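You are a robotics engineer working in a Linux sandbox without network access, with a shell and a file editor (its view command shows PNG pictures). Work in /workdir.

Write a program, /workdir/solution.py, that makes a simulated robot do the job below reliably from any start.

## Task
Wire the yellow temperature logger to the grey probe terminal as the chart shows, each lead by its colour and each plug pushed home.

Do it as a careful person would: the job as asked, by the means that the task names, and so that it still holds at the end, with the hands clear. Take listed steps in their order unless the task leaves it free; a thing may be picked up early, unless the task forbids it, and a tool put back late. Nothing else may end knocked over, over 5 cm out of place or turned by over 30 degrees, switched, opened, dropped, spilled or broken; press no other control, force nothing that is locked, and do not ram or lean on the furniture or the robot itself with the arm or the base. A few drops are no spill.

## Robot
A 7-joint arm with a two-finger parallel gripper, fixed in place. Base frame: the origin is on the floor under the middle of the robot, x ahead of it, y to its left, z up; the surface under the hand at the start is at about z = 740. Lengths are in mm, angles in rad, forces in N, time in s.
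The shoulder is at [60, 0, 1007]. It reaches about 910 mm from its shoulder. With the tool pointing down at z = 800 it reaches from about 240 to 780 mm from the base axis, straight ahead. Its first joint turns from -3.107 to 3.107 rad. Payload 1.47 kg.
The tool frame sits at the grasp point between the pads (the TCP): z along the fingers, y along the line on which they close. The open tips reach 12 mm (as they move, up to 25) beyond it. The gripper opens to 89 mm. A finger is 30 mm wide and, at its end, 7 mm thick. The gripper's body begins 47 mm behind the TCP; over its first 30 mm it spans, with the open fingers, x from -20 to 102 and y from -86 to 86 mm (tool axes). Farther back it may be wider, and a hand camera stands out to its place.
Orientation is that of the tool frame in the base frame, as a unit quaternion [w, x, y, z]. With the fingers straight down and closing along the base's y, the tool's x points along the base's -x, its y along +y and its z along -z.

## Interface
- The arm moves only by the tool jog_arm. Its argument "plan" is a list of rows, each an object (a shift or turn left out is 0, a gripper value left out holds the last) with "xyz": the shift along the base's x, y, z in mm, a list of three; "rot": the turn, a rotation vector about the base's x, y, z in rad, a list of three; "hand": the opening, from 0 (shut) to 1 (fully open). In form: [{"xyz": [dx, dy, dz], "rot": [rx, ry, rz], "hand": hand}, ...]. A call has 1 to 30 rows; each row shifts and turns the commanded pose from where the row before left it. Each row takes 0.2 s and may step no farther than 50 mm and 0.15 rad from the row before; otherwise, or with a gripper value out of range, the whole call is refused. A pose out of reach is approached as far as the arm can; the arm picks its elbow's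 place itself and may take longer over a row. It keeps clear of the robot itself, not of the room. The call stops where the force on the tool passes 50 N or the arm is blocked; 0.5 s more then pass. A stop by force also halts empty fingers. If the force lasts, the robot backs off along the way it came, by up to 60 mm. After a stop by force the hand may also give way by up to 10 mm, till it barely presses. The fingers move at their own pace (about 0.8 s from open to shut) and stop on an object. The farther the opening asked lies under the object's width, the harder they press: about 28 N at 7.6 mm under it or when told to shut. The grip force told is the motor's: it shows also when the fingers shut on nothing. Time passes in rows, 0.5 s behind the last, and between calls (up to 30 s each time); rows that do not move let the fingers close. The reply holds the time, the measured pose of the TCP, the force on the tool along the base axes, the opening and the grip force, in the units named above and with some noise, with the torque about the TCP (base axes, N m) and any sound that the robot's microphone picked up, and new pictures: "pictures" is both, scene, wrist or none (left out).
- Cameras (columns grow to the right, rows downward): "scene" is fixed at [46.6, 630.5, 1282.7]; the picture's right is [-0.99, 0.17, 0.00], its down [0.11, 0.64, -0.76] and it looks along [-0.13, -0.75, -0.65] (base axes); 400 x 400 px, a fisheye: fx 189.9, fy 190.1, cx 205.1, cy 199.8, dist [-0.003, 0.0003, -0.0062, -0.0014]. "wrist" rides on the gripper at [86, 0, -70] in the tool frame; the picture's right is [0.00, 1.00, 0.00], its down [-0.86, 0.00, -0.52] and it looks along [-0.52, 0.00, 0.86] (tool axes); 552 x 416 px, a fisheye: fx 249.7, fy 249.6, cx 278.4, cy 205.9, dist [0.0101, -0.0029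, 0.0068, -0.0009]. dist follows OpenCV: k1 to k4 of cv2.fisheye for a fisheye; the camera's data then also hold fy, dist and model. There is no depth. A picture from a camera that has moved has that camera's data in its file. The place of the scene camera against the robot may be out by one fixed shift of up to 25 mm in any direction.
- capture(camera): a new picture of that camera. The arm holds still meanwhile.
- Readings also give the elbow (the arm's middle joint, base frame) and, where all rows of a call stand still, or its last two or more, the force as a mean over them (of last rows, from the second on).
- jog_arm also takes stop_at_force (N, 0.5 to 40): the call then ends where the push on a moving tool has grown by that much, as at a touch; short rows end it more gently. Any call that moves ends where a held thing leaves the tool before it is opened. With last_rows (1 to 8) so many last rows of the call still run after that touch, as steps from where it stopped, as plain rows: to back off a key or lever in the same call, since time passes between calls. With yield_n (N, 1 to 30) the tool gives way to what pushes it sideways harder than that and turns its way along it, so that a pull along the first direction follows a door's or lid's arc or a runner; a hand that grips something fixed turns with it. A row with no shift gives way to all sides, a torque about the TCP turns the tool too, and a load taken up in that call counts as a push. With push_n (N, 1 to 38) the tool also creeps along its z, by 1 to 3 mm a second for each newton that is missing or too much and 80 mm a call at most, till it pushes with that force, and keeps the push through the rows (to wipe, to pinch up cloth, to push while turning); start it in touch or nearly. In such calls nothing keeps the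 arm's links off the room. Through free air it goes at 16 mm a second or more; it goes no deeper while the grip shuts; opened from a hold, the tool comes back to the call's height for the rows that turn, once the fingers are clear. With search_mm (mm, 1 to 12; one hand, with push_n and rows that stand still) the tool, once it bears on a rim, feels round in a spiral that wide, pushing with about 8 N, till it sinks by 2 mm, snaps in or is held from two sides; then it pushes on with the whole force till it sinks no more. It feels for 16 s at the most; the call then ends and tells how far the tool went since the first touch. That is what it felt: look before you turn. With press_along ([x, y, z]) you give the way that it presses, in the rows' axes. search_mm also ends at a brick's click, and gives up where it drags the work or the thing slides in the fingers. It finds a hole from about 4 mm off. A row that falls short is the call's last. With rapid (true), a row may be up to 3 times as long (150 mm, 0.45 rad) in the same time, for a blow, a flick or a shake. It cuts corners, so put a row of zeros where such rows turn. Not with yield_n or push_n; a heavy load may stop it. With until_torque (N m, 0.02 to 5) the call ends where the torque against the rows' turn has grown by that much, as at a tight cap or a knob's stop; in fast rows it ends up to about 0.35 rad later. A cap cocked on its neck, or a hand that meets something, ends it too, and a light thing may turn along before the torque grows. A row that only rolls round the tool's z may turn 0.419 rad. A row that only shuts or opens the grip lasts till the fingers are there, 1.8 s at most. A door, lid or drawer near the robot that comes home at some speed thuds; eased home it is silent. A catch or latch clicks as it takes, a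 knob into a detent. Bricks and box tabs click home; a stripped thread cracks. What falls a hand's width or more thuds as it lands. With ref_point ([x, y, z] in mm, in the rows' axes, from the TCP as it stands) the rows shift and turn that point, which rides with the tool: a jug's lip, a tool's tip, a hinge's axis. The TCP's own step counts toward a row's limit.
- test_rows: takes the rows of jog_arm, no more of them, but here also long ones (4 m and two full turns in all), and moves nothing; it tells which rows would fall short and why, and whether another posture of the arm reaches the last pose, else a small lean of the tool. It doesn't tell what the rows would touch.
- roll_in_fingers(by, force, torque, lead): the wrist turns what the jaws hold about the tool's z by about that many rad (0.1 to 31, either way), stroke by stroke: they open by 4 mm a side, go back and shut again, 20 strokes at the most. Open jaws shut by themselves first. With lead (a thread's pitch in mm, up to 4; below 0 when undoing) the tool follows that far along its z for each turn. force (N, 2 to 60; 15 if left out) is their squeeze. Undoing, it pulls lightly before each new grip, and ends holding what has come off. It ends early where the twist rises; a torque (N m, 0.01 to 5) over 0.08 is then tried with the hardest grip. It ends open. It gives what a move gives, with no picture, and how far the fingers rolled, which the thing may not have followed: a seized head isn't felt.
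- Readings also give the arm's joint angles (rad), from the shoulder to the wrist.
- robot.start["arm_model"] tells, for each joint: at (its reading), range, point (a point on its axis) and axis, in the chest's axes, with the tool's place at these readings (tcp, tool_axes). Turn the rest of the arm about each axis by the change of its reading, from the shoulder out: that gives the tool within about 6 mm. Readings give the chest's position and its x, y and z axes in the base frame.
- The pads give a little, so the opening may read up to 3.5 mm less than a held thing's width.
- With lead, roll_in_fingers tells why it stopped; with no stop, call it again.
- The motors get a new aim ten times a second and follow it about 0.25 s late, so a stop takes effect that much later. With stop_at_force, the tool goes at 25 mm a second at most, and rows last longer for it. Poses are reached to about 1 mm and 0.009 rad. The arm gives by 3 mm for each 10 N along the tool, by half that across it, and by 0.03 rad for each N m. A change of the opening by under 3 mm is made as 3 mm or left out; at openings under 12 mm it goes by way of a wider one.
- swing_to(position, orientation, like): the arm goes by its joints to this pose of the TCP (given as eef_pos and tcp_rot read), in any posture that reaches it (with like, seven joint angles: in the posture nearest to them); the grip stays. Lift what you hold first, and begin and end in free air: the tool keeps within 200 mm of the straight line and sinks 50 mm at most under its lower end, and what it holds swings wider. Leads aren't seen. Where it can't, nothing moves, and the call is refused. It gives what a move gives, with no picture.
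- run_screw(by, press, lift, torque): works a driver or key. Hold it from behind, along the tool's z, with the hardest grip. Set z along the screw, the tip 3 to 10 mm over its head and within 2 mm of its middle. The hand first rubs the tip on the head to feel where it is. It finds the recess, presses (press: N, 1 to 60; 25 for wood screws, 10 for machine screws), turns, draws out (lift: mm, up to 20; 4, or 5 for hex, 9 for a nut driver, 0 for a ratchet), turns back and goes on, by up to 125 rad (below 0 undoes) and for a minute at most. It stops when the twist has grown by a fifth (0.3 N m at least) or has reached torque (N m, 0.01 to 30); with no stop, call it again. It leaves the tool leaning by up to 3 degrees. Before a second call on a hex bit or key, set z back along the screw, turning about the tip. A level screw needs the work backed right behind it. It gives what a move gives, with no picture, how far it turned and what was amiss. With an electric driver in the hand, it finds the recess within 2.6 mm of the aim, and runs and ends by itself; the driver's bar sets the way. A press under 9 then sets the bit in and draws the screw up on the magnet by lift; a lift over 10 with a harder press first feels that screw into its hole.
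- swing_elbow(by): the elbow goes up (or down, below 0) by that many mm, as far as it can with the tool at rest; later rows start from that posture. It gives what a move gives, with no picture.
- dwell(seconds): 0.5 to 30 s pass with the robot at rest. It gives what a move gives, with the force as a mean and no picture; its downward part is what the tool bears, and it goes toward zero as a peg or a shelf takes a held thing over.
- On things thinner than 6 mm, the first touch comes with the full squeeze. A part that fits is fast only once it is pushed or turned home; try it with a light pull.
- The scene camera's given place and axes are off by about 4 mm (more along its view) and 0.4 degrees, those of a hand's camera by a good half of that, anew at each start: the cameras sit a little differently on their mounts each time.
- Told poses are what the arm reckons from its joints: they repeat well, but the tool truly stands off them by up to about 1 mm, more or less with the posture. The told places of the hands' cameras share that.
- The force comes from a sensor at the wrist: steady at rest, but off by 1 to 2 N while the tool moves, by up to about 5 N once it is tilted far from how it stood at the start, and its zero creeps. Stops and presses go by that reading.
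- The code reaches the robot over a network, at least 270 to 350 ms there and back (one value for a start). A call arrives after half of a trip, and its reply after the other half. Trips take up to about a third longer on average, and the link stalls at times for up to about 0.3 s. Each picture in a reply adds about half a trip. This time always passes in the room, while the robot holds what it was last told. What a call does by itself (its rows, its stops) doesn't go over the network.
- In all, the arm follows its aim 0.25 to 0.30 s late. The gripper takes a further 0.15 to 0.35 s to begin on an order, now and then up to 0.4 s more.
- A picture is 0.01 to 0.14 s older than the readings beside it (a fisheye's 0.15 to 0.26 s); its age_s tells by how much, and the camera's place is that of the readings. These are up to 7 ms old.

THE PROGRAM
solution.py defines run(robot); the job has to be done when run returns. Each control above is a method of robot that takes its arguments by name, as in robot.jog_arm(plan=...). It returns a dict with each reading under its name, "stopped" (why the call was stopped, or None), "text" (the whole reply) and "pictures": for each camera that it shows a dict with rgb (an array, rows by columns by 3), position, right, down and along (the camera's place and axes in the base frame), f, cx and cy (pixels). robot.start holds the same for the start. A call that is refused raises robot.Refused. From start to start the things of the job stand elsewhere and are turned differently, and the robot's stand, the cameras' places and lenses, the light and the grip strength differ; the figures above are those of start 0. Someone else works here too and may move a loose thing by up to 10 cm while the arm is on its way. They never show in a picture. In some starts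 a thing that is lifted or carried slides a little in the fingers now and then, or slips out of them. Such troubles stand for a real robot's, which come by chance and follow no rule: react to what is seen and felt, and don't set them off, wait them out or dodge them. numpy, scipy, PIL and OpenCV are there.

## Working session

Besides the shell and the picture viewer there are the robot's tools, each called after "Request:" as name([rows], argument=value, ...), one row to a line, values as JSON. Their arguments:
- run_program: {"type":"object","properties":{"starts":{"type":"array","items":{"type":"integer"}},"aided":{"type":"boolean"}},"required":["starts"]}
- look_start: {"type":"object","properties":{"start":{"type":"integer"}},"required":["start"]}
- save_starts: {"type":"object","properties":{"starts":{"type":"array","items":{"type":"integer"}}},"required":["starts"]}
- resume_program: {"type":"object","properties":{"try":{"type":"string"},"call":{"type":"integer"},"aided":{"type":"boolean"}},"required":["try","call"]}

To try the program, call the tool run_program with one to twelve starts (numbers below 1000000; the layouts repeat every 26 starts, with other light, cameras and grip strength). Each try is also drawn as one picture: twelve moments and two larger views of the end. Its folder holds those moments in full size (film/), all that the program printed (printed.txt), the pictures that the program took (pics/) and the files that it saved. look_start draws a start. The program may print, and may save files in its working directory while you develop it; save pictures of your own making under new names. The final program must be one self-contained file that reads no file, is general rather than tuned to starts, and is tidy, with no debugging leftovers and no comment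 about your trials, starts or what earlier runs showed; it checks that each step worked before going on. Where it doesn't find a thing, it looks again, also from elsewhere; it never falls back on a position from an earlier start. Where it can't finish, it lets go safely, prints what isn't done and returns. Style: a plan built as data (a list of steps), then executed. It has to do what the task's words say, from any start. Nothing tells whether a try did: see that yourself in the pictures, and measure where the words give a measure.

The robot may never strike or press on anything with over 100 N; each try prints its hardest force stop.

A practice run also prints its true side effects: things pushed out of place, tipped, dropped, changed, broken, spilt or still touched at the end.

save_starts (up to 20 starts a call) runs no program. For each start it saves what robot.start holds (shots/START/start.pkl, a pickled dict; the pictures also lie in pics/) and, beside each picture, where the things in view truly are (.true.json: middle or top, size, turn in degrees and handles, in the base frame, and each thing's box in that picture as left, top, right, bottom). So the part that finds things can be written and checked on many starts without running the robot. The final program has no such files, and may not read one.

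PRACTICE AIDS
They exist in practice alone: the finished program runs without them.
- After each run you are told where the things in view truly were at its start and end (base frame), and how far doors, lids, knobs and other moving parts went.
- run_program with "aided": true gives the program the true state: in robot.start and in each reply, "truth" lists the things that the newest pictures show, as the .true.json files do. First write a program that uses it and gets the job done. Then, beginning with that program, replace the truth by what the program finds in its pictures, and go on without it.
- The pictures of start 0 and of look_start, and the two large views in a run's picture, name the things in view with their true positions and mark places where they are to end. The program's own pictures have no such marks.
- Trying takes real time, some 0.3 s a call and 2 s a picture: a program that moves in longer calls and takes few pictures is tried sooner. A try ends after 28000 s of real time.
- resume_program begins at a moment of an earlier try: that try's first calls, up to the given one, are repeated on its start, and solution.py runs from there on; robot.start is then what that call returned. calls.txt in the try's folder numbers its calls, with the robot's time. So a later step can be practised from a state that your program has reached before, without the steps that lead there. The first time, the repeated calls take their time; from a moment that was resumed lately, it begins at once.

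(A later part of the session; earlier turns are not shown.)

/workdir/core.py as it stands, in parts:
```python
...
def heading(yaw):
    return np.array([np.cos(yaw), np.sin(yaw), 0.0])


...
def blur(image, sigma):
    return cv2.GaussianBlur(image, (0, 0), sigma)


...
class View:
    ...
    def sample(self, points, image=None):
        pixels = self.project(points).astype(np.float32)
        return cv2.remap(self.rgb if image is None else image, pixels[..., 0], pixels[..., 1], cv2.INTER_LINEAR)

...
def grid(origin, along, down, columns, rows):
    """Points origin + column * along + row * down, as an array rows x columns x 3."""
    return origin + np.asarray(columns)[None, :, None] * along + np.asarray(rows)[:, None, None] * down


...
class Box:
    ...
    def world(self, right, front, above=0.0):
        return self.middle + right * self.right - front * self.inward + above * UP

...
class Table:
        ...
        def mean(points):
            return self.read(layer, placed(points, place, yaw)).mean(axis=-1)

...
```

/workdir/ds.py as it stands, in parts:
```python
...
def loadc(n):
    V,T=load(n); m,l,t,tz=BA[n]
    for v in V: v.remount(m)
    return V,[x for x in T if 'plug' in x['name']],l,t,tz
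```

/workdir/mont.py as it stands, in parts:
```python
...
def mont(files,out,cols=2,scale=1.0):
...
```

```bash
cd /workdir && cat src/20_boxes.py src/30_arm.py
```

```text
# ---------------------------------------------------------------- boxes and sockets

@dataclass
class Box:
    """A row of six sockets: its middle, the heading into the box and the spacing."""
    middle: np.ndarray
    yaw: float
    pitch: float

    @property
    def inward(self):
        return heading(self.yaw)

    @property
    def right(self):
        return heading(self.yaw - np.pi / 2)

    @property
    def scale(self):
        return self.pitch / SOCKET_PITCH

    def socket(self, index):
        return self.middle + (index - 2.5) * self.pitch * self.right

    def local(self, points):
        """Coordinates to the right of, in front of and above the middle of the row."""
        return (np.asarray(points) - self.middle) @ np.array([self.right, -self.inward, UP]).T

    def world(self, right, front, above=0.0):
        return self.middle + right * self.right - front * self.inward + above * UP

    @property
    def bounds(self):
        half = 2.5 * self.pitch + BOX_END
        return np.array([[-half, -BOX_DEPTH, -SOCKET_HEIGHT], [half, 0.0, BOX_HEIGHT - SOCKET_HEIGHT]])

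    def solids(self):
        """The housing, in short slices so that each looks convex through the fisheye."""
        low, high = self.bounds
        edges = np.linspace(low[0], high[0], 7)
        axes = np.array([self.right, -self.inward, UP])
        return [self.middle + block([a, *low[1:]], [b, *high[1:]], 2) @ axes for a, b in zip(edges, edges[1:])]

    def clearance(self, points):
        """Distance of the points from the housing."""
        low, high = self.bounds
        local = self.local(points)
        return np.linalg.norm(np.maximum(np.maximum(low - local, local - high), 0), axis=-1)


def yellowness(rgb):
    lifted = rgb + 10
    return (lifted[..., :2].min(axis=-1) - lifted[..., 2]) / lifted[..., :2].max(axis=-1)


def spot_logger(view):
    """Rough place of the most yellow thing within reach, or None."""
    scores = blur(yellowness(blur(view.rgb, 1.2)), 4)
    pixel, score = peak(scores)
    place = view.at_height(pixel, ROUGH_TABLE_Z + SOCKET_HEIGHT)
    return place if score > 0.42 and 300 < radius(place) < 1000 else None


def find_socket_row(view, near, yellow):
    """The best row of six evenly spaced bright discs around `near`, on a yellow or a plain face."""
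    steps = np.arange(-260.0, 261.0)
    points = grid(near, heading(0), heading(np.pi / 2), steps, steps)
    flat = view.sample(points)
    blue = cv2.morphologyEx(blur(flat[..., 2], 0.8), cv2.MORPH_CLOSE, disc(4))
    around = blur(blue, 8)
    discs = (blur(blue, 3.5) - around) / (around + 20)
    soft = blur(discs, 3)
    spots = np.argwhere((soft == ndimage.maximum_filter(soft, 13)) & (soft > 0.02))
    first, last = np.nonzero(np.triu(np.abs(cdist(spots, spots) / (5 * SOCKET_PITCH) - 1) < 0.18))
    rows, columns = np.linspace(spots[first], spots[last], 11).round().astype(int).T
    combs = discs[rows, columns]
    scores = np.sort(combs[:, ::2])[:, :2].mean(axis=1) - combs[:, 1::2].max(axis=1)
    scores *= (np.median(yellowness(blur(flat, 4))[rows, columns][:, 1::2], axis=1) > 0.3) == yellow
    if scores.max(initial=0) < (0.25 if yellow else 0.04):
        return None
    best = points[rows, columns][np.argmax(scores), [0, -1]]
    middle, span = best.mean(axis=0), best[1] - best[0]
    yaw = np.arctan2(span[0], -span[1])
    if heading(yaw) @ (middle - view.position) < 0:
        yaw = wrap(yaw + np.pi)
    return Box(middle, yaw, np.linalg.norm(span) / 5)


def sight_socket(view, box, index, window):
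    """Pixel of an empty socket within `window` of where the box has it, or None."""
    step = 0.4
    half = np.arange(-27, 28) * step
    distance = np.hypot(half[None], half[:, None]) / box.scale
    template = np.select([distance < 2.3, distance < 7.8, distance < 9.3], [0.0, 1.0, 0.0], 0.3).astype(np.float32)
    sight = box.socket(index) - view.position
    grain = 0.9 * np.linalg.norm(sight) / view.focal[0] / step
    facing = sight @ box.inward / np.linalg.norm(sight)
    if facing < 0.25:
        return None
    template = cv2.GaussianBlur(template, (0, 0), sigmaX=grain, sigmaY=grain / facing)
    reach = int(window / step)
    steps = np.arange(-27 - reach, 28 + reach) * step
    patch = view.sample(grid(box.socket(index), box.right, -UP, steps, steps))
    scores = cv2.matchTemplate(patch[..., 1:].mean(axis=2), template, cv2.TM_CCOEFF_NORMED)
    place, score = peak(scores)
    if score < 0.7 or np.abs(place - reach).max() >= reach - 1:
        return None
    right, down = (place - reach) * step
    return view.project(box.socket(index) + right * box.right - down * UP)


def adjust(boxes, sightings):
    """Fit the boxes and the camera's mount to sightings (view, box name, socket index, pixel)."""
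    names = list(boxes)
    views = list({id(s[0]): s[0] for s in sightings}.values())
    spread = np.array([2.5] * 3 + [0.005] * 3)

    def apply(values):
        for view in views:
            view.remount(values[:6] * spread)
        for name, part in zip(names, values[6:].reshape(-1, 5)):
            boxes[name] = Box(part[:3].copy(), part[3], part[4])

    def misfit(values):
        apply(values)
        errors = np.array([view.project(boxes[name].socket(index)) - pixel for view, name, index, pixel in sightings])
        priors = [[(box.middle[2] - ROUGH_TABLE_Z - SOCKET_HEIGHT) / 10, (box.pitch - SOCKET_PITCH) / 1.5]
                  for box in boxes.values()]
        return np.concatenate([errors.ravel() / 0.8, values[:6], np.ravel(priors)])

    first = np.concatenate([np.zeros(6)] + [[*boxes[n].middle, boxes[n].yaw, boxes[n].pitch] for n in names])
    fit = least_squares(misfit, first, loss="soft_l1", x_scale="jac")
    errors = misfit(fit.x)[:2 * len(sightings)] * 0.8
    return fit.x[:6] * spread, float(np.sqrt(np.mean(errors ** 2)))

# ---------------------------------------------------------------- arm

def attitude(pose):
    return Rotation.from_euler("ZYX", [pose[3], -pose[4], pose[5] + np.pi])


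def leaning(position, yaw, lean, toward):
    """A pose whose fingers lean toward a heading."""
    turn = Rotation.from_rotvec(lean * heading(toward - np.pi / 2)) * Rotation.from_euler("z", yaw)
    new_yaw, pitch, roll = turn.as_euler("ZYX")
    return np.array([*position, yaw + wrap(new_yaw - yaw), -pitch, roll])


def shifted(pose, shift):
    return pose + np.append(shift, np.zeros(3))


def posture(pose):
    """How much farther the arm could stretch (mm) and how far its wrist is from straight (rad)."""
    upper, fore, wrist_offset, hand = 297.7, 351.2, 76.0, 247.0
    axis = attitude(pose).apply(UP)
    flange = pose[:3] - hand * axis - SHOULDER
    across = flange - (flange @ axis) * axis
    wrist = flange - wrist_offset * across / np.linalg.norm(across)
    span = np.linalg.norm(wrist)
    corner = np.arccos(np.clip((fore ** 2 + span ** 2 - upper ** 2) / (2 * fore * span), -1, 1))
    forearm_lean = np.arccos(-wrist[2] / span) - corner - 0.222
    hand_lean = np.arctan2(axis[:2] @ wrist[:2] / np.linalg.norm(wrist[:2]), -axis[2])
    return upper + fore - span, forearm_lean - hand_lean


def hand_solids(pose, opening):
    """Fingers, links and palm as blocks of points; the two fingertips come first."""
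    half = opening / 2
    tip = FINGER_TIP - 13 * max(0.0, (opening - 30) / 59) ** 2
    links = [block([-15, half, tip - top], [15, half + width, tip - bottom])
             for bottom, top, width in ((0, 16, 7), (15, 45, 15), (42, 62, 28), (62, 85, 46))]
    solids = [link * [1, side, 1] for link in links for side in (1, -1)] + [block([-20, -55, -80], [24, 55, -47])]
    return [pose[:3] + attitude(pose).apply(solid) for solid in solids]


class Arm:
    """Moves the tool to poses, always starting from the last reading."""

    def __init__(self, robot):
        self.robot = robot
        self.mount = np.zeros(6)
        self.pose = np.zeros(6)
        self.pose[3] = bearing(robot.start["eef_pos"]) - robot.start["joint angles"][6]
        self.note(robot.start)

    def note(self, reply, yaw_near=None):
        turn = Rotation.from_quat(np.roll(reply["tcp_rot"], -1)) * Rotation.from_euler("x", np.pi)
        yaw, pitch, roll = turn.as_euler("ZYX")
        near = self.pose[3] if yaw_near is None else yaw_near
        self.pose = np.array([*reply["eef_pos"], near + wrap(yaw - near), -pitch, roll])
        self.reply = reply
        return reply

    @property
    def opening(self):
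        return self.reply["grip_width"]

    @property
    def force(self):
        return np.array(self.reply.get("mean force", self.reply["wrist_force"]))

    def jog(self, rows, yaw_near=None, **options):
        return self.note(self.robot.jog_arm(plan=rows, **options), yaw_near)

    def move(self, *poses, step=40.0, turn=0.14, opening=None, **options):
        """Go through the poses. Returns False where a stop ended the move."""
        path = [self.pose]
        for pose in poses:
            change = pose - path[-1]
            count = max(np.linalg.norm(change[:3]) / step, np.abs(change[3:]).sum() / turn, 1)
            path += list(np.linspace(path[-1], pose, int(np.ceil(count)) + 1)[1:])
        rows = [{"xyz": (b - a)[:3].tolist(), "rot": (attitude(b) * attitude(a).inv()).as_rotvec().tolist()}
                for a, b in zip(path, path[1:])]
        if opening is not None:
            rows[0]["hand"] = opening / FULL_OPENING
        for first in range(0, len(rows), 20):
            part = rows[first:first + 20]
            if self.jog(part + [{}], path[first + len(part) // 2][3], **options)["stopped"]:
                return False
        return True

    def go(self, *poses, **options):
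        """Go through poses in free air."""
        if not self.move(*poses, **options) or np.linalg.norm(self.pose[:3] - poses[-1][:3]) > 20:
            raise Trouble(f"the arm did not get to {np.round(poses[-1][:3])}: {self.reply['stopped']}")

    def grip(self, opening):
        self.jog([{"hand": opening / FULL_OPENING}, {}, {}])

    def look(self):
        return View(self.robot.capture(camera="wrist")["pictures"]["wrist"], self.mount)
```

```bash
cd /workdir && cat src/40_table.py solution.py ds.py t7.py dbg.py
```

```text
# ---------------------------------------------------------------- leads on the table

SHADED = 0.82


def opponents(channels, lightness):
    """Red against green, green against blue, and lightness with the given weight."""
    return channels @ np.float32([[1, 0, lightness], [-1, 1, lightness], [0, -1, 0]])


def dot(a, b):
    return np.einsum("...i,...i", a, b)


def separate_colours(rgb, seen):
    """Each pixel's share of each lead colour, and whether it shows the bare table top."""
    rgb = blur(rgb, 0.6) + 8
    usual = np.median(rgb[seen], axis=0)
    bare = seen & (np.linalg.norm(opponents(np.log(rgb / usual), 0.12), axis=-1) < 0.16)
    for _ in range(2):
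        weight = cv2.erode(bare.astype(np.float32), disc(1))[..., None]
        ground = (blur(rgb * weight, 8) + 1e-3 * usual) / (blur(weight, 8)[..., None] + 1e-3)
        change = opponents(np.log(rgb / ground), 0.3)
        bare = seen & (np.linalg.norm(change, axis=-1) < 0.13)
    drift = opponents(blur(rgb / ground - 1, 1.0), 0.5)
    shares, fits = [], []
    for nominal in PALETTE.values():
        ratio = (np.float32(nominal) + 8) * ground[..., :2].mean(axis=-1, keepdims=True) / (WOOD + 8) / ground
        pure, way = opponents(np.log(ratio), 0.3), opponents(SHADED * ratio - 1, 0.5)
        shares.append(dot(change, pure) / dot(pure, pure))
        fits.append(dot(drift, way) / np.sqrt(dot(way, way)))
    winners = np.array(fits) == np.max(fits, axis=0)
    share = (np.array(shares) * winners).sum(axis=0)
    level = np.clip(cv2.dilate(blur(share, 1.0), disc(3)), 0.65, 1.1)
    share = np.clip(2 * share / level - 0.5, 0, 1) * seen
    return share * winners, seen & (share < 0.4)


@dataclass
class Plug:
    """A plug that lies on the table: the middle of its body, where its pin points, and its cord."""
    colour: str
    place: np.ndarray
    yaw: float
    score: float
    cord: np.ndarray = None


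def zone(along, across):
    return np.array(list(itertools.product(along, across)), float)


BODY_ZONE = zone(np.linspace(-12, 12, 7), [-5, -2, 2, 5])
BOOT_ZONE = zone([-16, -19, -22], [-1.5, 1.5])
SIDE_ZONES = [zone(np.linspace(-12, 12, 5), [9.5 * side]) for side in (1, -1)]
SHOULDER_ZONE = zone([-17, -20], [-7, 7])
FRONT_ZONE = zone([16.5, 19], [-6, -4, 4, 6])
BEYOND_ZONE = zone([31, 36, 41], [-2, 2])


def placed(zone_points, place, yaw):
    """A zone's points in the base frame, for one or many places and headings."""
    cos, sin = np.cos(yaw)[..., None], np.sin(yaw)[..., None]
    along, across = zone_points.T
    return np.asarray(place)[..., None, :2] + np.stack([along * cos - across * sin, along * sin + across * cos], -1)


class Table:
    """A map of the table top, a millimetre to the cell, painted from pictures."""
    LEFT, BACK, WIDTH, DEPTH = -420, -170, 1020, 570

    def __init__(self, frame, z):
        self.frame, self.z = frame, z
        self.shares = np.zeros((len(COLOURS), self.DEPTH, self.WIDTH), np.float32)
        self.bare = np.zeros((self.DEPTH, self.WIDTH), np.float32)
        self.forget()

    def forget(self):
        """Let newer pictures paint over everything."""
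        self.seen_from = np.full(self.bare.shape, np.inf)

    def point(self, right, front, height=0.0):
        return np.append(self.frame.world(right, front)[:2], self.z + height)

    def paint(self, view, solids):
        right, front = self.frame.local(view.position)[:2].astype(int) - [self.LEFT, self.BACK]
        window = np.s_[max(front - 320, 0):front + 320, max(right - 320, 0):right + 320]
        points = grid(self.point(self.LEFT, self.BACK, PLUG_RADIUS - 1), self.frame.right, -self.frame.inward,
                      np.arange(self.WIDTH)[window[1]], np.arange(self.DEPTH)[window[0]])
        offset = points - view.position
        slant = np.linalg.norm(offset[..., :2], axis=-1) / -offset[..., 2]
        seen = (view.sample(points, view.unhidden(solids)) > 0.99) & (slant < 1.5)
        shares, bare = separate_colours(view.sample(points), seen)
        coarseness = np.linalg.norm(offset, axis=-1) * (1 + slant ** 2)
        better = seen & (coarseness < self.seen_from[window])
        self.seen_from[window][better] = coarseness[better]
        self.shares[(slice(None), *window)][:, better] = shares[:, better]
        self.bare[window][better] = bare[better]

    def read(self, layer, points):
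        """Values of a layer at points given by their x and y in the base frame."""
        axes = np.array([-self.frame.inward[:2], self.frame.right[:2]])
        cells = (points[..., :2] - self.frame.middle[:2]) @ axes.T - [self.BACK, self.LEFT]
        return ndimage.map_coordinates(layer, np.moveaxis(cells, -1, 0), order=1)

    def open_top(self):
        """Mask of the table top without the bulky things that stand on it."""
        bare = cv2.morphologyEx(self.bare.astype(np.uint8), cv2.MORPH_OPEN, disc(12))
        top = cv2.fillConvexPoly(np.zeros_like(bare), cv2.convexHull(cv2.findNonZero(bare)), 1)
        crowded = cv2.blur(((self.bare < 0.5) & np.isfinite(self.seen_from)).astype(np.float32), (45, 45)) > 0.7
        return (cv2.erode(top, disc(3)) > 0) & (cv2.dilate(crowded * top, disc(30)) == 0)

    def likeness(self, layer, place, yaw):
        """How much the colour layer looks like a plug at these places and headings."""
        def mean(points):
            return self.read(layer, placed(points, place, yaw)).mean(axis=-1)

        sides = [mean(side) for side in SIDE_ZONES]
        return (mean(BODY_ZONE) + 0.35 * mean(BOOT_ZONE) - 0.3 * mean(SHOULDER_ZONE) - 0.45 * mean(FRONT_ZONE)
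                - 0.15 * mean(BEYOND_ZONE) - 0.4 * np.minimum(*sides) - 0.15 * np.maximum(*sides))

    def trace(self, layer, plug):
        """The cord behind a plug as points 5 mm apart, as far as it can be followed."""
        paths = plug.place[None, None, :2] - np.array([14.0, 19.0, 24.0])[:, None] * heading(plug.yaw)[:2]
        yaws, scores = np.array([plug.yaw + np.pi]), np.zeros(1)
        turns = np.linspace(-0.45, 0.45, 9)
        best_score, best = 0.0, paths[0]
        for _ in range(50):
            new_yaws = (yaws[:, None] + turns).ravel()
            ends = np.repeat(paths[:, -1], len(turns), axis=0) + 5 * np.column_stack([np.cos(new_yaws), np.sin(new_yaws)])
            middle, left, right = self.read(layer, placed(zone([0], [0, 5, -5]), ends, new_yaws)).T
            gains = middle - 0.6 * np.minimum(left, right) - 0.4
            totals = (scores[:, None] - 3 * turns ** 2).ravel() + gains
            keep = np.argsort(-totals)[:40]
            paths = np.concatenate([paths[keep // len(turns)], ends[keep, None]], axis=1)
            yaws, scores = new_yaws[keep], totals[keep]
            if scores[0] > best_score:
                best_score, best = scores[0], paths[0]
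            elif scores[0] < best_score - 2.5:
                break
        return best

    def plugs(self, colour):
        """The plugs of a colour, the likeliest first."""
        own = self.shares[COLOURS.index(colour)]
        others = self.shares.max(axis=0) - own
        layer = blur(own + 0.55 * others, 0.8)
        covered = cv2.morphologyEx(own, cv2.MORPH_CLOSE, disc(4)) * cv2.dilate(others, disc(1))
        filled = blur(np.maximum(own, 0.85 * covered), 0.8)
        rows, columns = np.nonzero(((cv2.blur(filled, (9, 9)) > 0.75) & self.open_top())[::2, ::2])
        if not len(rows):
            return []
        places = np.array([self.point(self.LEFT + 2 * c, self.BACK + 2 * r, PLUG_RADIUS) for r, c in zip(rows, columns)])
        yaws = np.linspace(-np.pi, np.pi, 40, endpoint=False)
        scores = self.likeness(filled, places[:, None], yaws[None])
        found = []
        while scores.max() > 0.7 and len(found) < 6:
            index = np.argmax(scores.max(axis=1))
            facing = [self.refine(filled, colour, places[index], yaws[np.argmax(scores[index])] + turn)
                      for turn in (0, np.pi)]
            for plug in facing:
                plug.cord = self.trace(layer, plug)
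                plug.score += 0.03 * min(len(plug.cord) - 13, 0)
            plug = max(facing, key=lambda plug: plug.score)
            offset = (places - plug.place) @ np.array([heading(plug.yaw), heading(plug.yaw + np.pi / 2)]).T
            scores[(np.abs(offset) < [20, 10]).all(axis=1)] = 0
            scores[index] = 0
            found.append(plug)
        return sorted((plug for plug in found if plug.score > 0.85), key=lambda plug: -plug.score)

    def refine(self, layer, colour, place, yaw):
        for size in (1.5, 0.5):
            changes = block([-2, -2, -0.12], [2, 2, 0.12], 5) * size
            scores = self.likeness(layer, place[:2] + changes[:, :2], yaw + changes[:, 2])
            weights = np.exp((scores - scores.max()) / 0.01)
            change = weights @ changes / weights.sum()
            place, yaw = place + [*change[:2], 0], yaw + change[2]
        return Plug(colour, place, wrap(yaw), float(scores.max()))


import sys; sys.path.insert(0,'/workdir')
from core import *
import pickle, time
np.set_printoptions(suppress=True,precision=2,linewidth=200)
def run(robot):
    arm=Arm(robot); log=[]; t0=time.time()
    def shot(tag):
        r=robot.capture(camera='wrist'); p=r['pictures']['wrist']
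        log.append(dict(tag=tag,pic=p,opening=arm.opening,pose=arm.pose,joints=arm.reply['joint angles'],truth=r.get('truth')))
        return View(p,arm.opening,arm.mount)
    try:
        v=View(robot.start['pictures']['wrist'],89)
        L=spot_logger(v)
        side=np.sign(arm.pose[3]-bearing(arm.pose))
        def back(p,lean,toward):
            b=bearing(p); yaw=b+side*np.clip(side*(toward+side*np.pi-b),2.0,2.55)
            return leaning(p,yaw,lean,toward)
        b=bearing(L); p=L-230*heading(b); p[2]=960
        arm.go(back(p,.25,b))
        v=shot('first')
        L=spot_logger(v)
        lg=find_socket_row(v,L,True)
        if lg is None:
            print('no logger at first')
            b=bearing(L); p=L-150*heading(b); p[2]=890
            arm.go(back(p,.25,b)); v=shot('second'); lg=find_socket_row(v,L,True)
        y=lg.yaw
        arm.go(back(lg.world(0,70,115),.35,y)); v=shot('logger')
        arm.go(back(lg.world(270,70,115),.35,y)); v=shot('terminal')
        arm.go(back(lg.world(200,10,285),.55,y)); v=shot('chart')
        p=lg.world(120,190,170)
        arm.go(back(p,0,y),np.array([*p,y,0,0]),opening=26)
        for u in (-190,0,190,380):
            arm.go(np.array([*lg.world(u,165,110),y,.3,0])); v=shot('leads')
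        for u in (300,):
            arm.go(np.array([*lg.world(u,60,105),y,.3,0])); v=shot('top')
    except Exception as e:
        print('ERR',repr(e))
    print('j3',max(abs(l['joints'][2]) for l in log),'j7',max(abs(l['joints'][6]) for l in log))
    pickle.dump(dict(log=log,start=robot.start),open('log.pkl','wb'))
from tl import *
import core as c
np.set_printoptions(suppress=True,precision=2,linewidth=200)
DS=sorted(glob.glob('runs/01[456]_start*/log.pkl'),key=lambda f:int(f.split('start')[1].split('/')[0]))
def num(f): return int(f.split('start')[1].split('/')[0])
def load(n):
    f=[f for f in DS if num(f)==n][0]; d=pickle.load(open(f,'rb'))
    V=[c.View(l['pic']) for l in d['log']]
    for v,l in zip(V,d['log']): v.tag=l['tag']; v.opening=l['opening']; v.pose=l['pose']; v.joints=l['joints']
    T={}
    for t in [t for l in d['log'] for t in (l['truth'] or [])]+d['start']['truth']:
        T[(t['name'],round(t['centre'][0]/5),round(t['centre'][1]/5))]=t
    return V,list(T.values())
if __name__=='__main__':
  for n in (111,125,120,123,126,121,128,114):
    V,T=load(n)
    print(n,[(v.tag[:3],round(c.radius(v.pose)),round(v.joints[2],1),round(v.joints[5],2),round(float(c.posture(v.pose)[1]),2)) for v in V])
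  print([t for t in T if 'plug' in t['name']][0])
BA=pickle.load(open('ba.pkl','rb'))
def loadc(n):
    V,T=load(n); m,l,t,tz=BA[n]
    for v in V: v.remount(m)
    return V,[x for x in T if 'plug' in x['name']],l,t,tz
from ds import *
import dbg,time,sys
ims=[]; E=[]
show=[int(a) for a in sys.argv[1:]]
for n in show or range(104,130):
    V,T,l,t,tz=loadc(n); tb=c.Table(l,tz); t0=time.time()
    for v in V:
        if v.tag=='leads': tb.paint(v,c.hand_solids(v.pose,v.opening)+l.solids()+t.solids())
    t1=time.time(); P={k:tb.plugs(k) for k in c.COLOURS}; t2=time.time()
    s=''
    for k in P:
        if len(P[k])!=2 or P[k][1].score<1.0: s+=f' {k}:{[round(p.score,2) for p in P[k]]}'
    for x in T:
        k=x['name'].split()[0]; yaw=np.radians(x['yaw']+90); p=np.array(x['centre'])-2.5*c.heading(yaw)
        q=min(P[k],key=lambda q:np.linalg.norm(q.place-p),default=None)
        if q is None or np.linalg.norm((q.place-p)[:2])>7: s+=f' MISS {k} {l.local(p)[:2].round()}'; continue
        d=q.place-p; e=(d@c.heading(yaw),d@c.heading(yaw+np.pi/2),np.degrees(c.wrap(q.yaw-yaw)),q.score,len(q.cord))
        if abs(e[2])>10 or abs(e[0])>4.5: s+=f' BAD {k} {np.round(e,1)}'
        else: E.append(e)
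    print(n,'%.1f %.1f'%(t1-t0,t2-t1),s)
    ims.append(dbg.draw(tb,[p for k in P for p in P[k]])[60:540])
E=np.array(E); print(len(E),E.mean(0),E.std(0),E.min(0),E.max(0))
if show: mont(ims,'v/a.png',2,.92)
import numpy as np, cv2
import core as c
COL=np.array([(255,90,0),(255,255,255),(0,200,0),(0,0,255),(0,150,255),(0,0,0)],float)
def cell(tb,p):
    p=np.asarray(p); l=tb.frame.local(np.append(p[:2],0)); return (int(round(l[0]-tb.LEFT)),int(round(l[1]-tb.BACK)))
def draw(tb,plugs=()):
    im=np.where(tb.bare[...,None]>0.5,140.,90.)*np.array([1,1,1.]); im[tb.bare<.5]=(140,70,140)
    for s,k in zip(tb.shares,COL): im=im*(1-s[...,None])+s[...,None]*k
    im=im.astype(np.uint8).copy()
    for p in plugs:
        a=cell(tb,p.place); cv2.line(im,a,cell(tb,p.place+30*c.heading(p.yaw)),(255,255,0),1); cv2.circle(im,a,2,(255,0,255),-1)
        cv2.putText(im,'%d'%(p.score*100),(a[0]+8,a[1]),0,.4,(0,255,255))
        if p.cord is not None:
            for q in p.cord[::2]: cv2.circle(im,cell(tb,q),1,(255,0,255),-1)
    return im
```

View /workdir/start0/pics/000_scene.png

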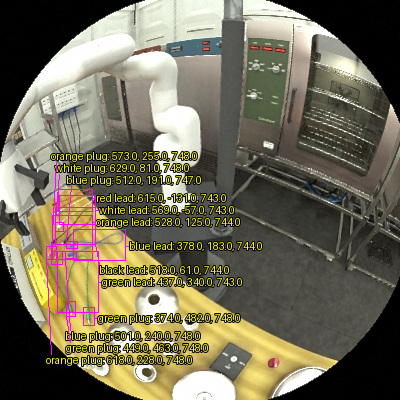

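```bash
cd /workdir && cat tl.py mont.py ex.py pr.sh; ls runs | tail -50 | tr '\n' ' '; python3 - <<'E'
from ds import *
V,T,l,t,tz=loadc(104)
mont([v.rgb[...,::-1].astype(np.uint8) for v in V],'v/a.png',3,1.0)
print([v.tag for v in V])
E
```

```text
import numpy as np, cv2, pickle, json, glob, os
from mont import mont
class Cam:
    def __init__(s,p):
        s.p=np.array(p['position'],float); R=np.array([p['right'],p['down'],p['along']],float)
        u,_,v=np.linalg.svd(R); s.R=u@v
        s.fx=p['f']; s.fy=p.get('fy',p['f']); s.cx=p['cx']; s.cy=p['cy']; s.k=np.array(p.get('dist',[0]*4)); s.rgb=p.get('rgb')
    def proj(s,P):
        q=(np.asarray(P,float)-s.p)@s.R.T
        r=np.hypot(q[...,0],q[...,1])+1e-12; t=np.arctan2(r,q[...,2]); t2=t*t
        d=t*(1+t2*(s.k[0]+t2*(s.k[1]+t2*(s.k[2]+t2*s.k[3]))))
        return np.stack([s.cx+s.fx*d*q[...,0]/r,s.cy+s.fy*d*q[...,1]/r],-1)
    def ray(s,uv):
        uv=np.asarray(uv,float); x=(uv[...,0]-s.cx)/s.fx; y=(uv[...,1]-s.cy)/s.fy
        d=np.hypot(x,y)+1e-12; t=d.copy()
        for _ in range(8):
            t2=t*t; t=d/(1+t2*(s.k[0]+t2*(s.k[1]+t2*(s.k[2]+t2*s.k[3]))))
        return np.stack([np.sin(t)*x/d,np.sin(t)*y/d,np.cos(t)],-1)@s.R
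    def onz(s,uv,z):
        r=s.ray(uv); return s.p+r*((z-s.p[2])/r[...,2])[...,None]
    def plane(s,o,a,b,w,h):
        j,i=np.meshgrid(np.arange(w),np.arange(h))
        P=np.asarray(o)+j[...,None]*np.asarray(a)+i[...,None]*np.asarray(b)
        uv=s.proj(P).astype(np.float32)
        return cv2.remap(s.rgb,uv[...,0],uv[...,1],cv2.INTER_CUBIC)
def loadpic(f):
    p=json.load(open(f[:-4]+'.json')); p['rgb']=cv2.imread(f)[...,::-1].copy(); return p
def start(s): return pickle.load(open(f'shots/{s}/start.pkl','rb'))
def truth(s):
    d={}
    for c in('scene','wrist'):
        for t in json.load(open(f'shots/{s}/pics/000_{c}.true.json'))['things']: d[(t['name'],tuple(t['centre']))]=t
    return list(d.values())
def tri(cams,uvs):
    A=np.zeros((3,3));b=np.zeros(3)
    for c,uv in zip(cams,uvs):
        r=c.ray(uv); M=np.eye(3)-np.outer(r,r); A+=M; b+=M@c.p
    P=np.linalg.solve(A,b)
    return P,[np.round(c.proj(P)-uv,1) for c,uv in zip(cams,uvs)]
def sheet(run,out,idx=None,cols=3,scale=1.2,rot=False):
    fs=sorted(glob.glob(f'runs/{run}*/pics/*_wrist.png'))
    if idx is not None: fs=[fs[i] for i in idx if i<len(fs)]
    ims=[]
    for f in fs:
        im=cv2.imread(f)
        if rot: im=im[::-1,::-1].copy()
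        cv2.putText(im,os.path.basename(f)[:-10],(2,14),0,.5,(255,255,255)); ims.append(im)
    mont(ims,out,cols,scale)
import sys, cv2, numpy as np
def mont(files,out,cols=2,scale=1.0):
    ims=[cv2.imread(f) if isinstance(f,str) else f for f in files]
    ims=[cv2.resize(i,None,fx=scale,fy=scale,interpolation=cv2.INTER_CUBIC) for i in ims]
    h=max(i.shape[0] for i in ims); w=max(i.shape[1] for i in ims)
    rows=(len(ims)+cols-1)//cols
    M=np.zeros((rows*h,cols*w,3),np.uint8)
    for k,i in enumerate(ims):
        M[k//cols*h:k//cols*h+i.shape[0],k%cols*w:k%cols*w+i.shape[1]]=i
    cv2.imwrite(out,M)
if __name__=='__main__':
    mont(sys.argv[4:],sys.argv[1],int(sys.argv[2]),float(sys.argv[3]))
import numpy as np, time, os, sys, pickle
from scipy.spatial.transform import Rotation as Rot
np.set_printoptions(suppress=True,precision=2,linewidth=200)
def R_of(r):
    q=r['tcp_rot']; return Rot.from_quat([q[1],q[2],q[3],q[0]]).as_matrix()
def tool(yaw,pitch=0,flip=True):
    return (Rot.from_euler('z',yaw)*Rot.from_euler('y',-pitch)).as_matrix()@np.diag([1.,-1,-1] if flip else [-1.,1,-1])
class X:
    def __init__(s,robot):
        s.r=robot; s.p=np.array(robot.start['eef_pos']); s.R=R_of(robot.start); s.last=robot.start
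    def show(s,tag,r,t):
        s.last=r
        skip=('chest','elbow','joints allow','tcp_rot')
        print('##',tag,'real %.1f'%(time.time()-t),' | '.join(l for l in r['text'].split('\n') if not l.startswith(skip)),'| rot err',Rot.from_matrix(R_of(r)@s.R.T).as_rotvec()*100 if 'tcp_rot' in r else '', 'cmd',s.p)
    def go(s,p=None,R=None,hand=None,step=40,still=2,tag='',**k):
        p=s.p if p is None else p; R=s.R if R is None else R
        d=np.array(p,float)-s.p; rv=Rot.from_matrix(R@s.R.T).as_rotvec()
        n=int(max(1,np.ceil(np.linalg.norm(d)/step),np.ceil(np.linalg.norm(rv)/.14)))
        n=min(n,30-still); rows=[{'xyz':list(d/n),'rot':list(rv/n)} for _ in range(n)]+[{}]*still
        if hand is not None: rows[0]['hand']=hand
        t=time.time()
        r=s.r.jog_arm(plan=rows,**k)
        s.p=np.array(p,float); s.R=R
        s.show(tag,r,t)
        if r['stopped'] or 'push_n' in k: s.p=np.array(r['eef_pos'])
        return r
    def plugs(s,name):
        return [t for t in s.last.get('truth',[]) if t['name']==name+' plug']
sed -e 's/joint angles: [^|]*|//' -e 's/the force on the tool changed.*tool got/FORCE/' -e 's/wrist_force/F/; s/mean force/M/; s/ft_torque/T/; s/eef_pos//; s/grip_width/w/; s/grip_force/gf/; s/clock: //' "$@"
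002_start1 004_start5 005_start5 006_start5 007_start5 008_start5 009_start5 010_start5 011_start0 011_start12 011_start15 011_start4 011_start7 011_start9 013_start0 013_start9 014_start104 014_start105 014_start106 014_start107 014_start108 014_start109 014_start110 014_start111 014_start112 014_start113 014_start114 014_start115 015_start116 015_start117 015_start118 015_start119 015_start120 015_start121 015_start122 015_start123 015_start124 015_start125 015_start126 015_start127 016_start128 016_start129 ['first', 'logger', 'terminal', 'chart', 'leads', 'leads', 'leads', 'leads', 'top']
```

View /workdir/v/a.png

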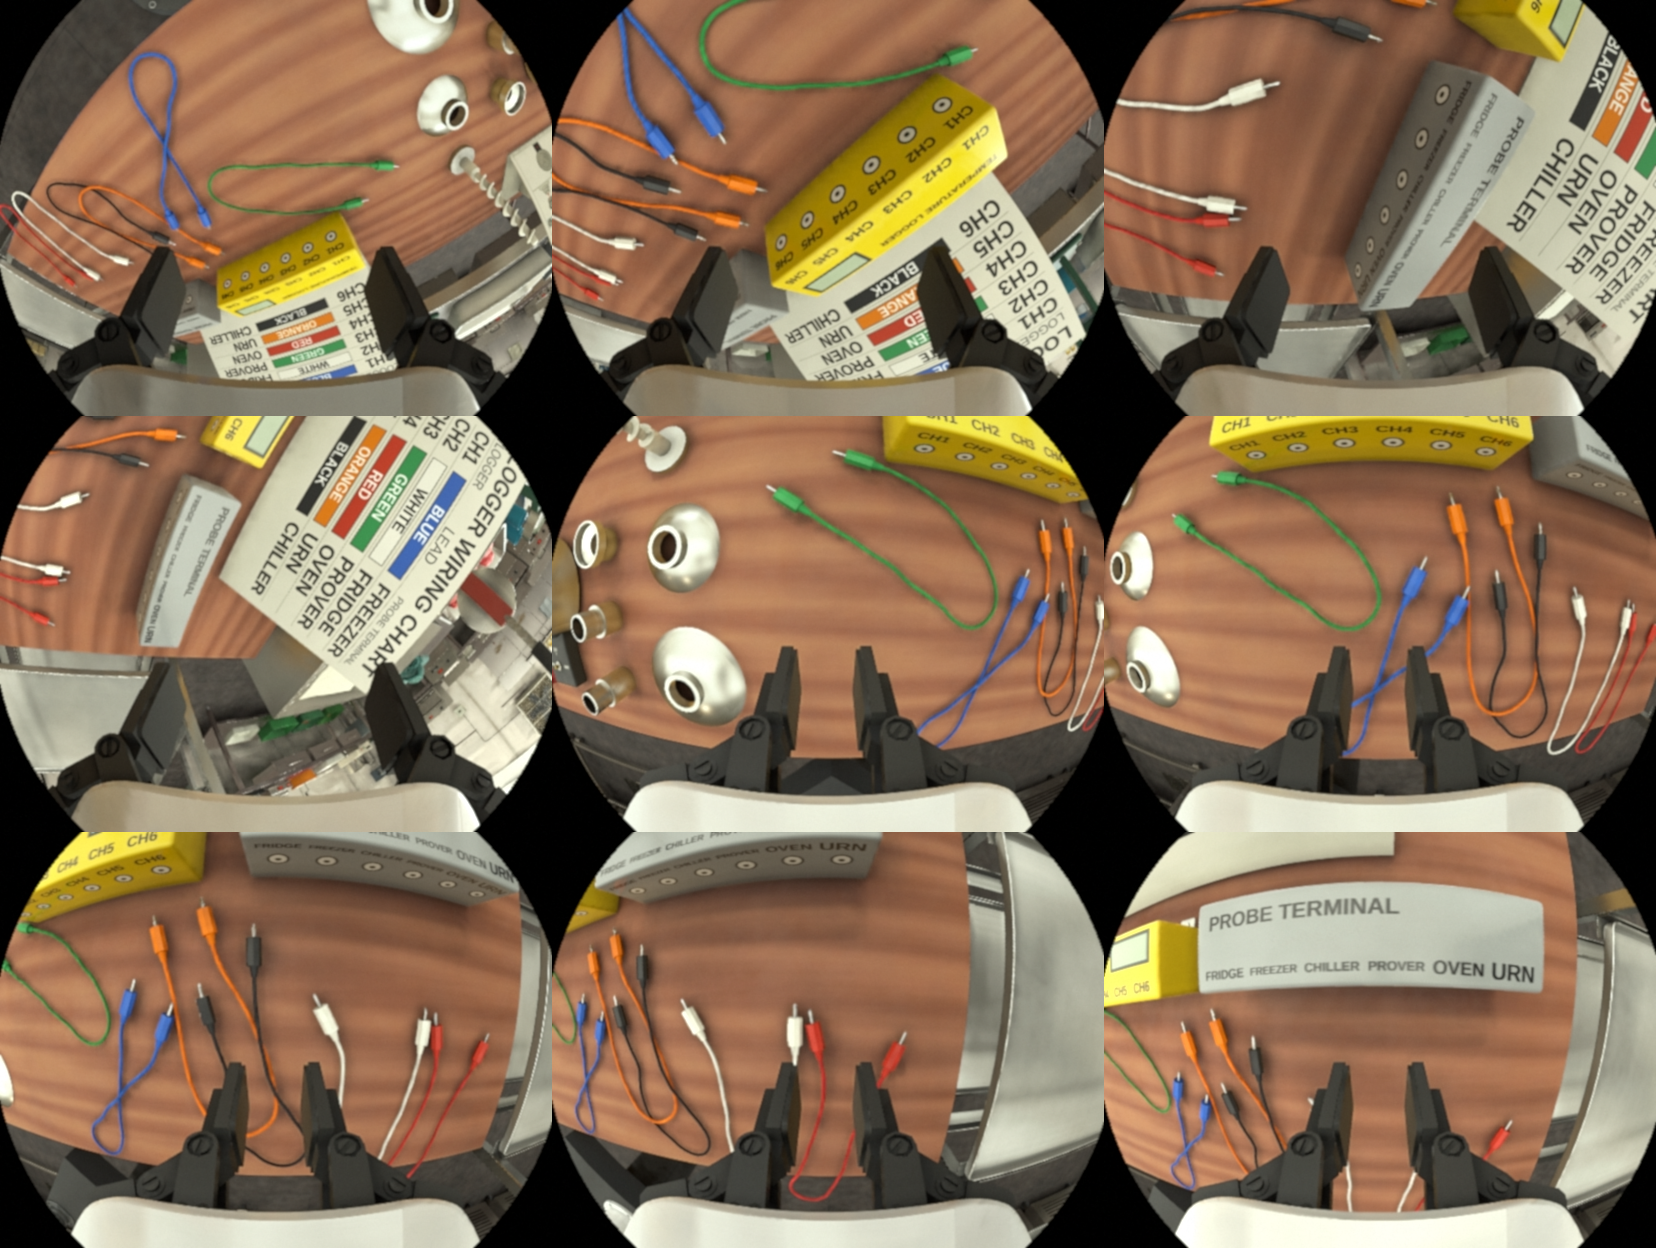

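```bash
cd /workdir && cat > t8.py <<'E'
from ds import *
from scipy.optimize import minimize
ims=[]
def plane(l,f0,lean,yaw=0):
    r=c.heading(l.yaw+yaw-np.pi/2); inn=c.heading(l.yaw+yaw)
    down=-(np.cos(lean)*c.UP+np.sin(lean)*inn)
    return l.world(150,f0,100),r,down
for n in (104,105,106,111,118,121):
    V,T,l,t,tz=loadc(n)
    v=[v for v in V if v.tag=='chart'][0]; w=[v for v in V if v.tag=='terminal'][0]; x=[v for v in V if v.tag=='logger'][0]
    def im(v,p,s=2.):
        o,r,d=plane(l,*p); return v.sample(c.grid(o,r,d,np.arange(-150,150,s),np.arange(-60,70,s)))
    def cost(p):
        a=c.blur(im(v,p).mean(2),1.5); tot=0
        for u in (w,x):
            b=c.blur(im(u,p).mean(2),1.5); tot+=np.corrcoef(a.ravel(),b.ravel())[0,1]
        return -tot
    best=min(((cost((f,le,0)),f,le) for f in range(-260,-90,8) for le in np.arange(0,1.2,.1)))
    r=minimize(lambda q:cost((q[0]*50,q[1],q[2])),[best[1]/50,best[2],0.01],method='Nelder-Mead'); p=(r.x[0]*50,r.x[1],r.x[2])
    print(n,np.round(p,2),r.fun)
    o,rr,d=plane(l,*p)
    ims.append(v.sample(c.grid(o,rr,d,np.arange(-260,260,1.),np.arange(-260,140,1.)))[...,::-1].astype(np.uint8))
mont(ims,'v/a.png',3,1)
E
python3 t8.py
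```

```text
104 [-82.72  -0.31  -0.08] -0.9813250880026965
105 [-85.44   0.     0.01] -0.8813918199166925
106 [-191.3     0.56   -0.05] -0.6013396893165873
111 [-185.82    0.58    0.01] -0.707151773115285
118 [-178.86    0.53    0.08] -0.5222721668235542
121 [-188.98    0.56    0.08] -0.7334055232408467
```

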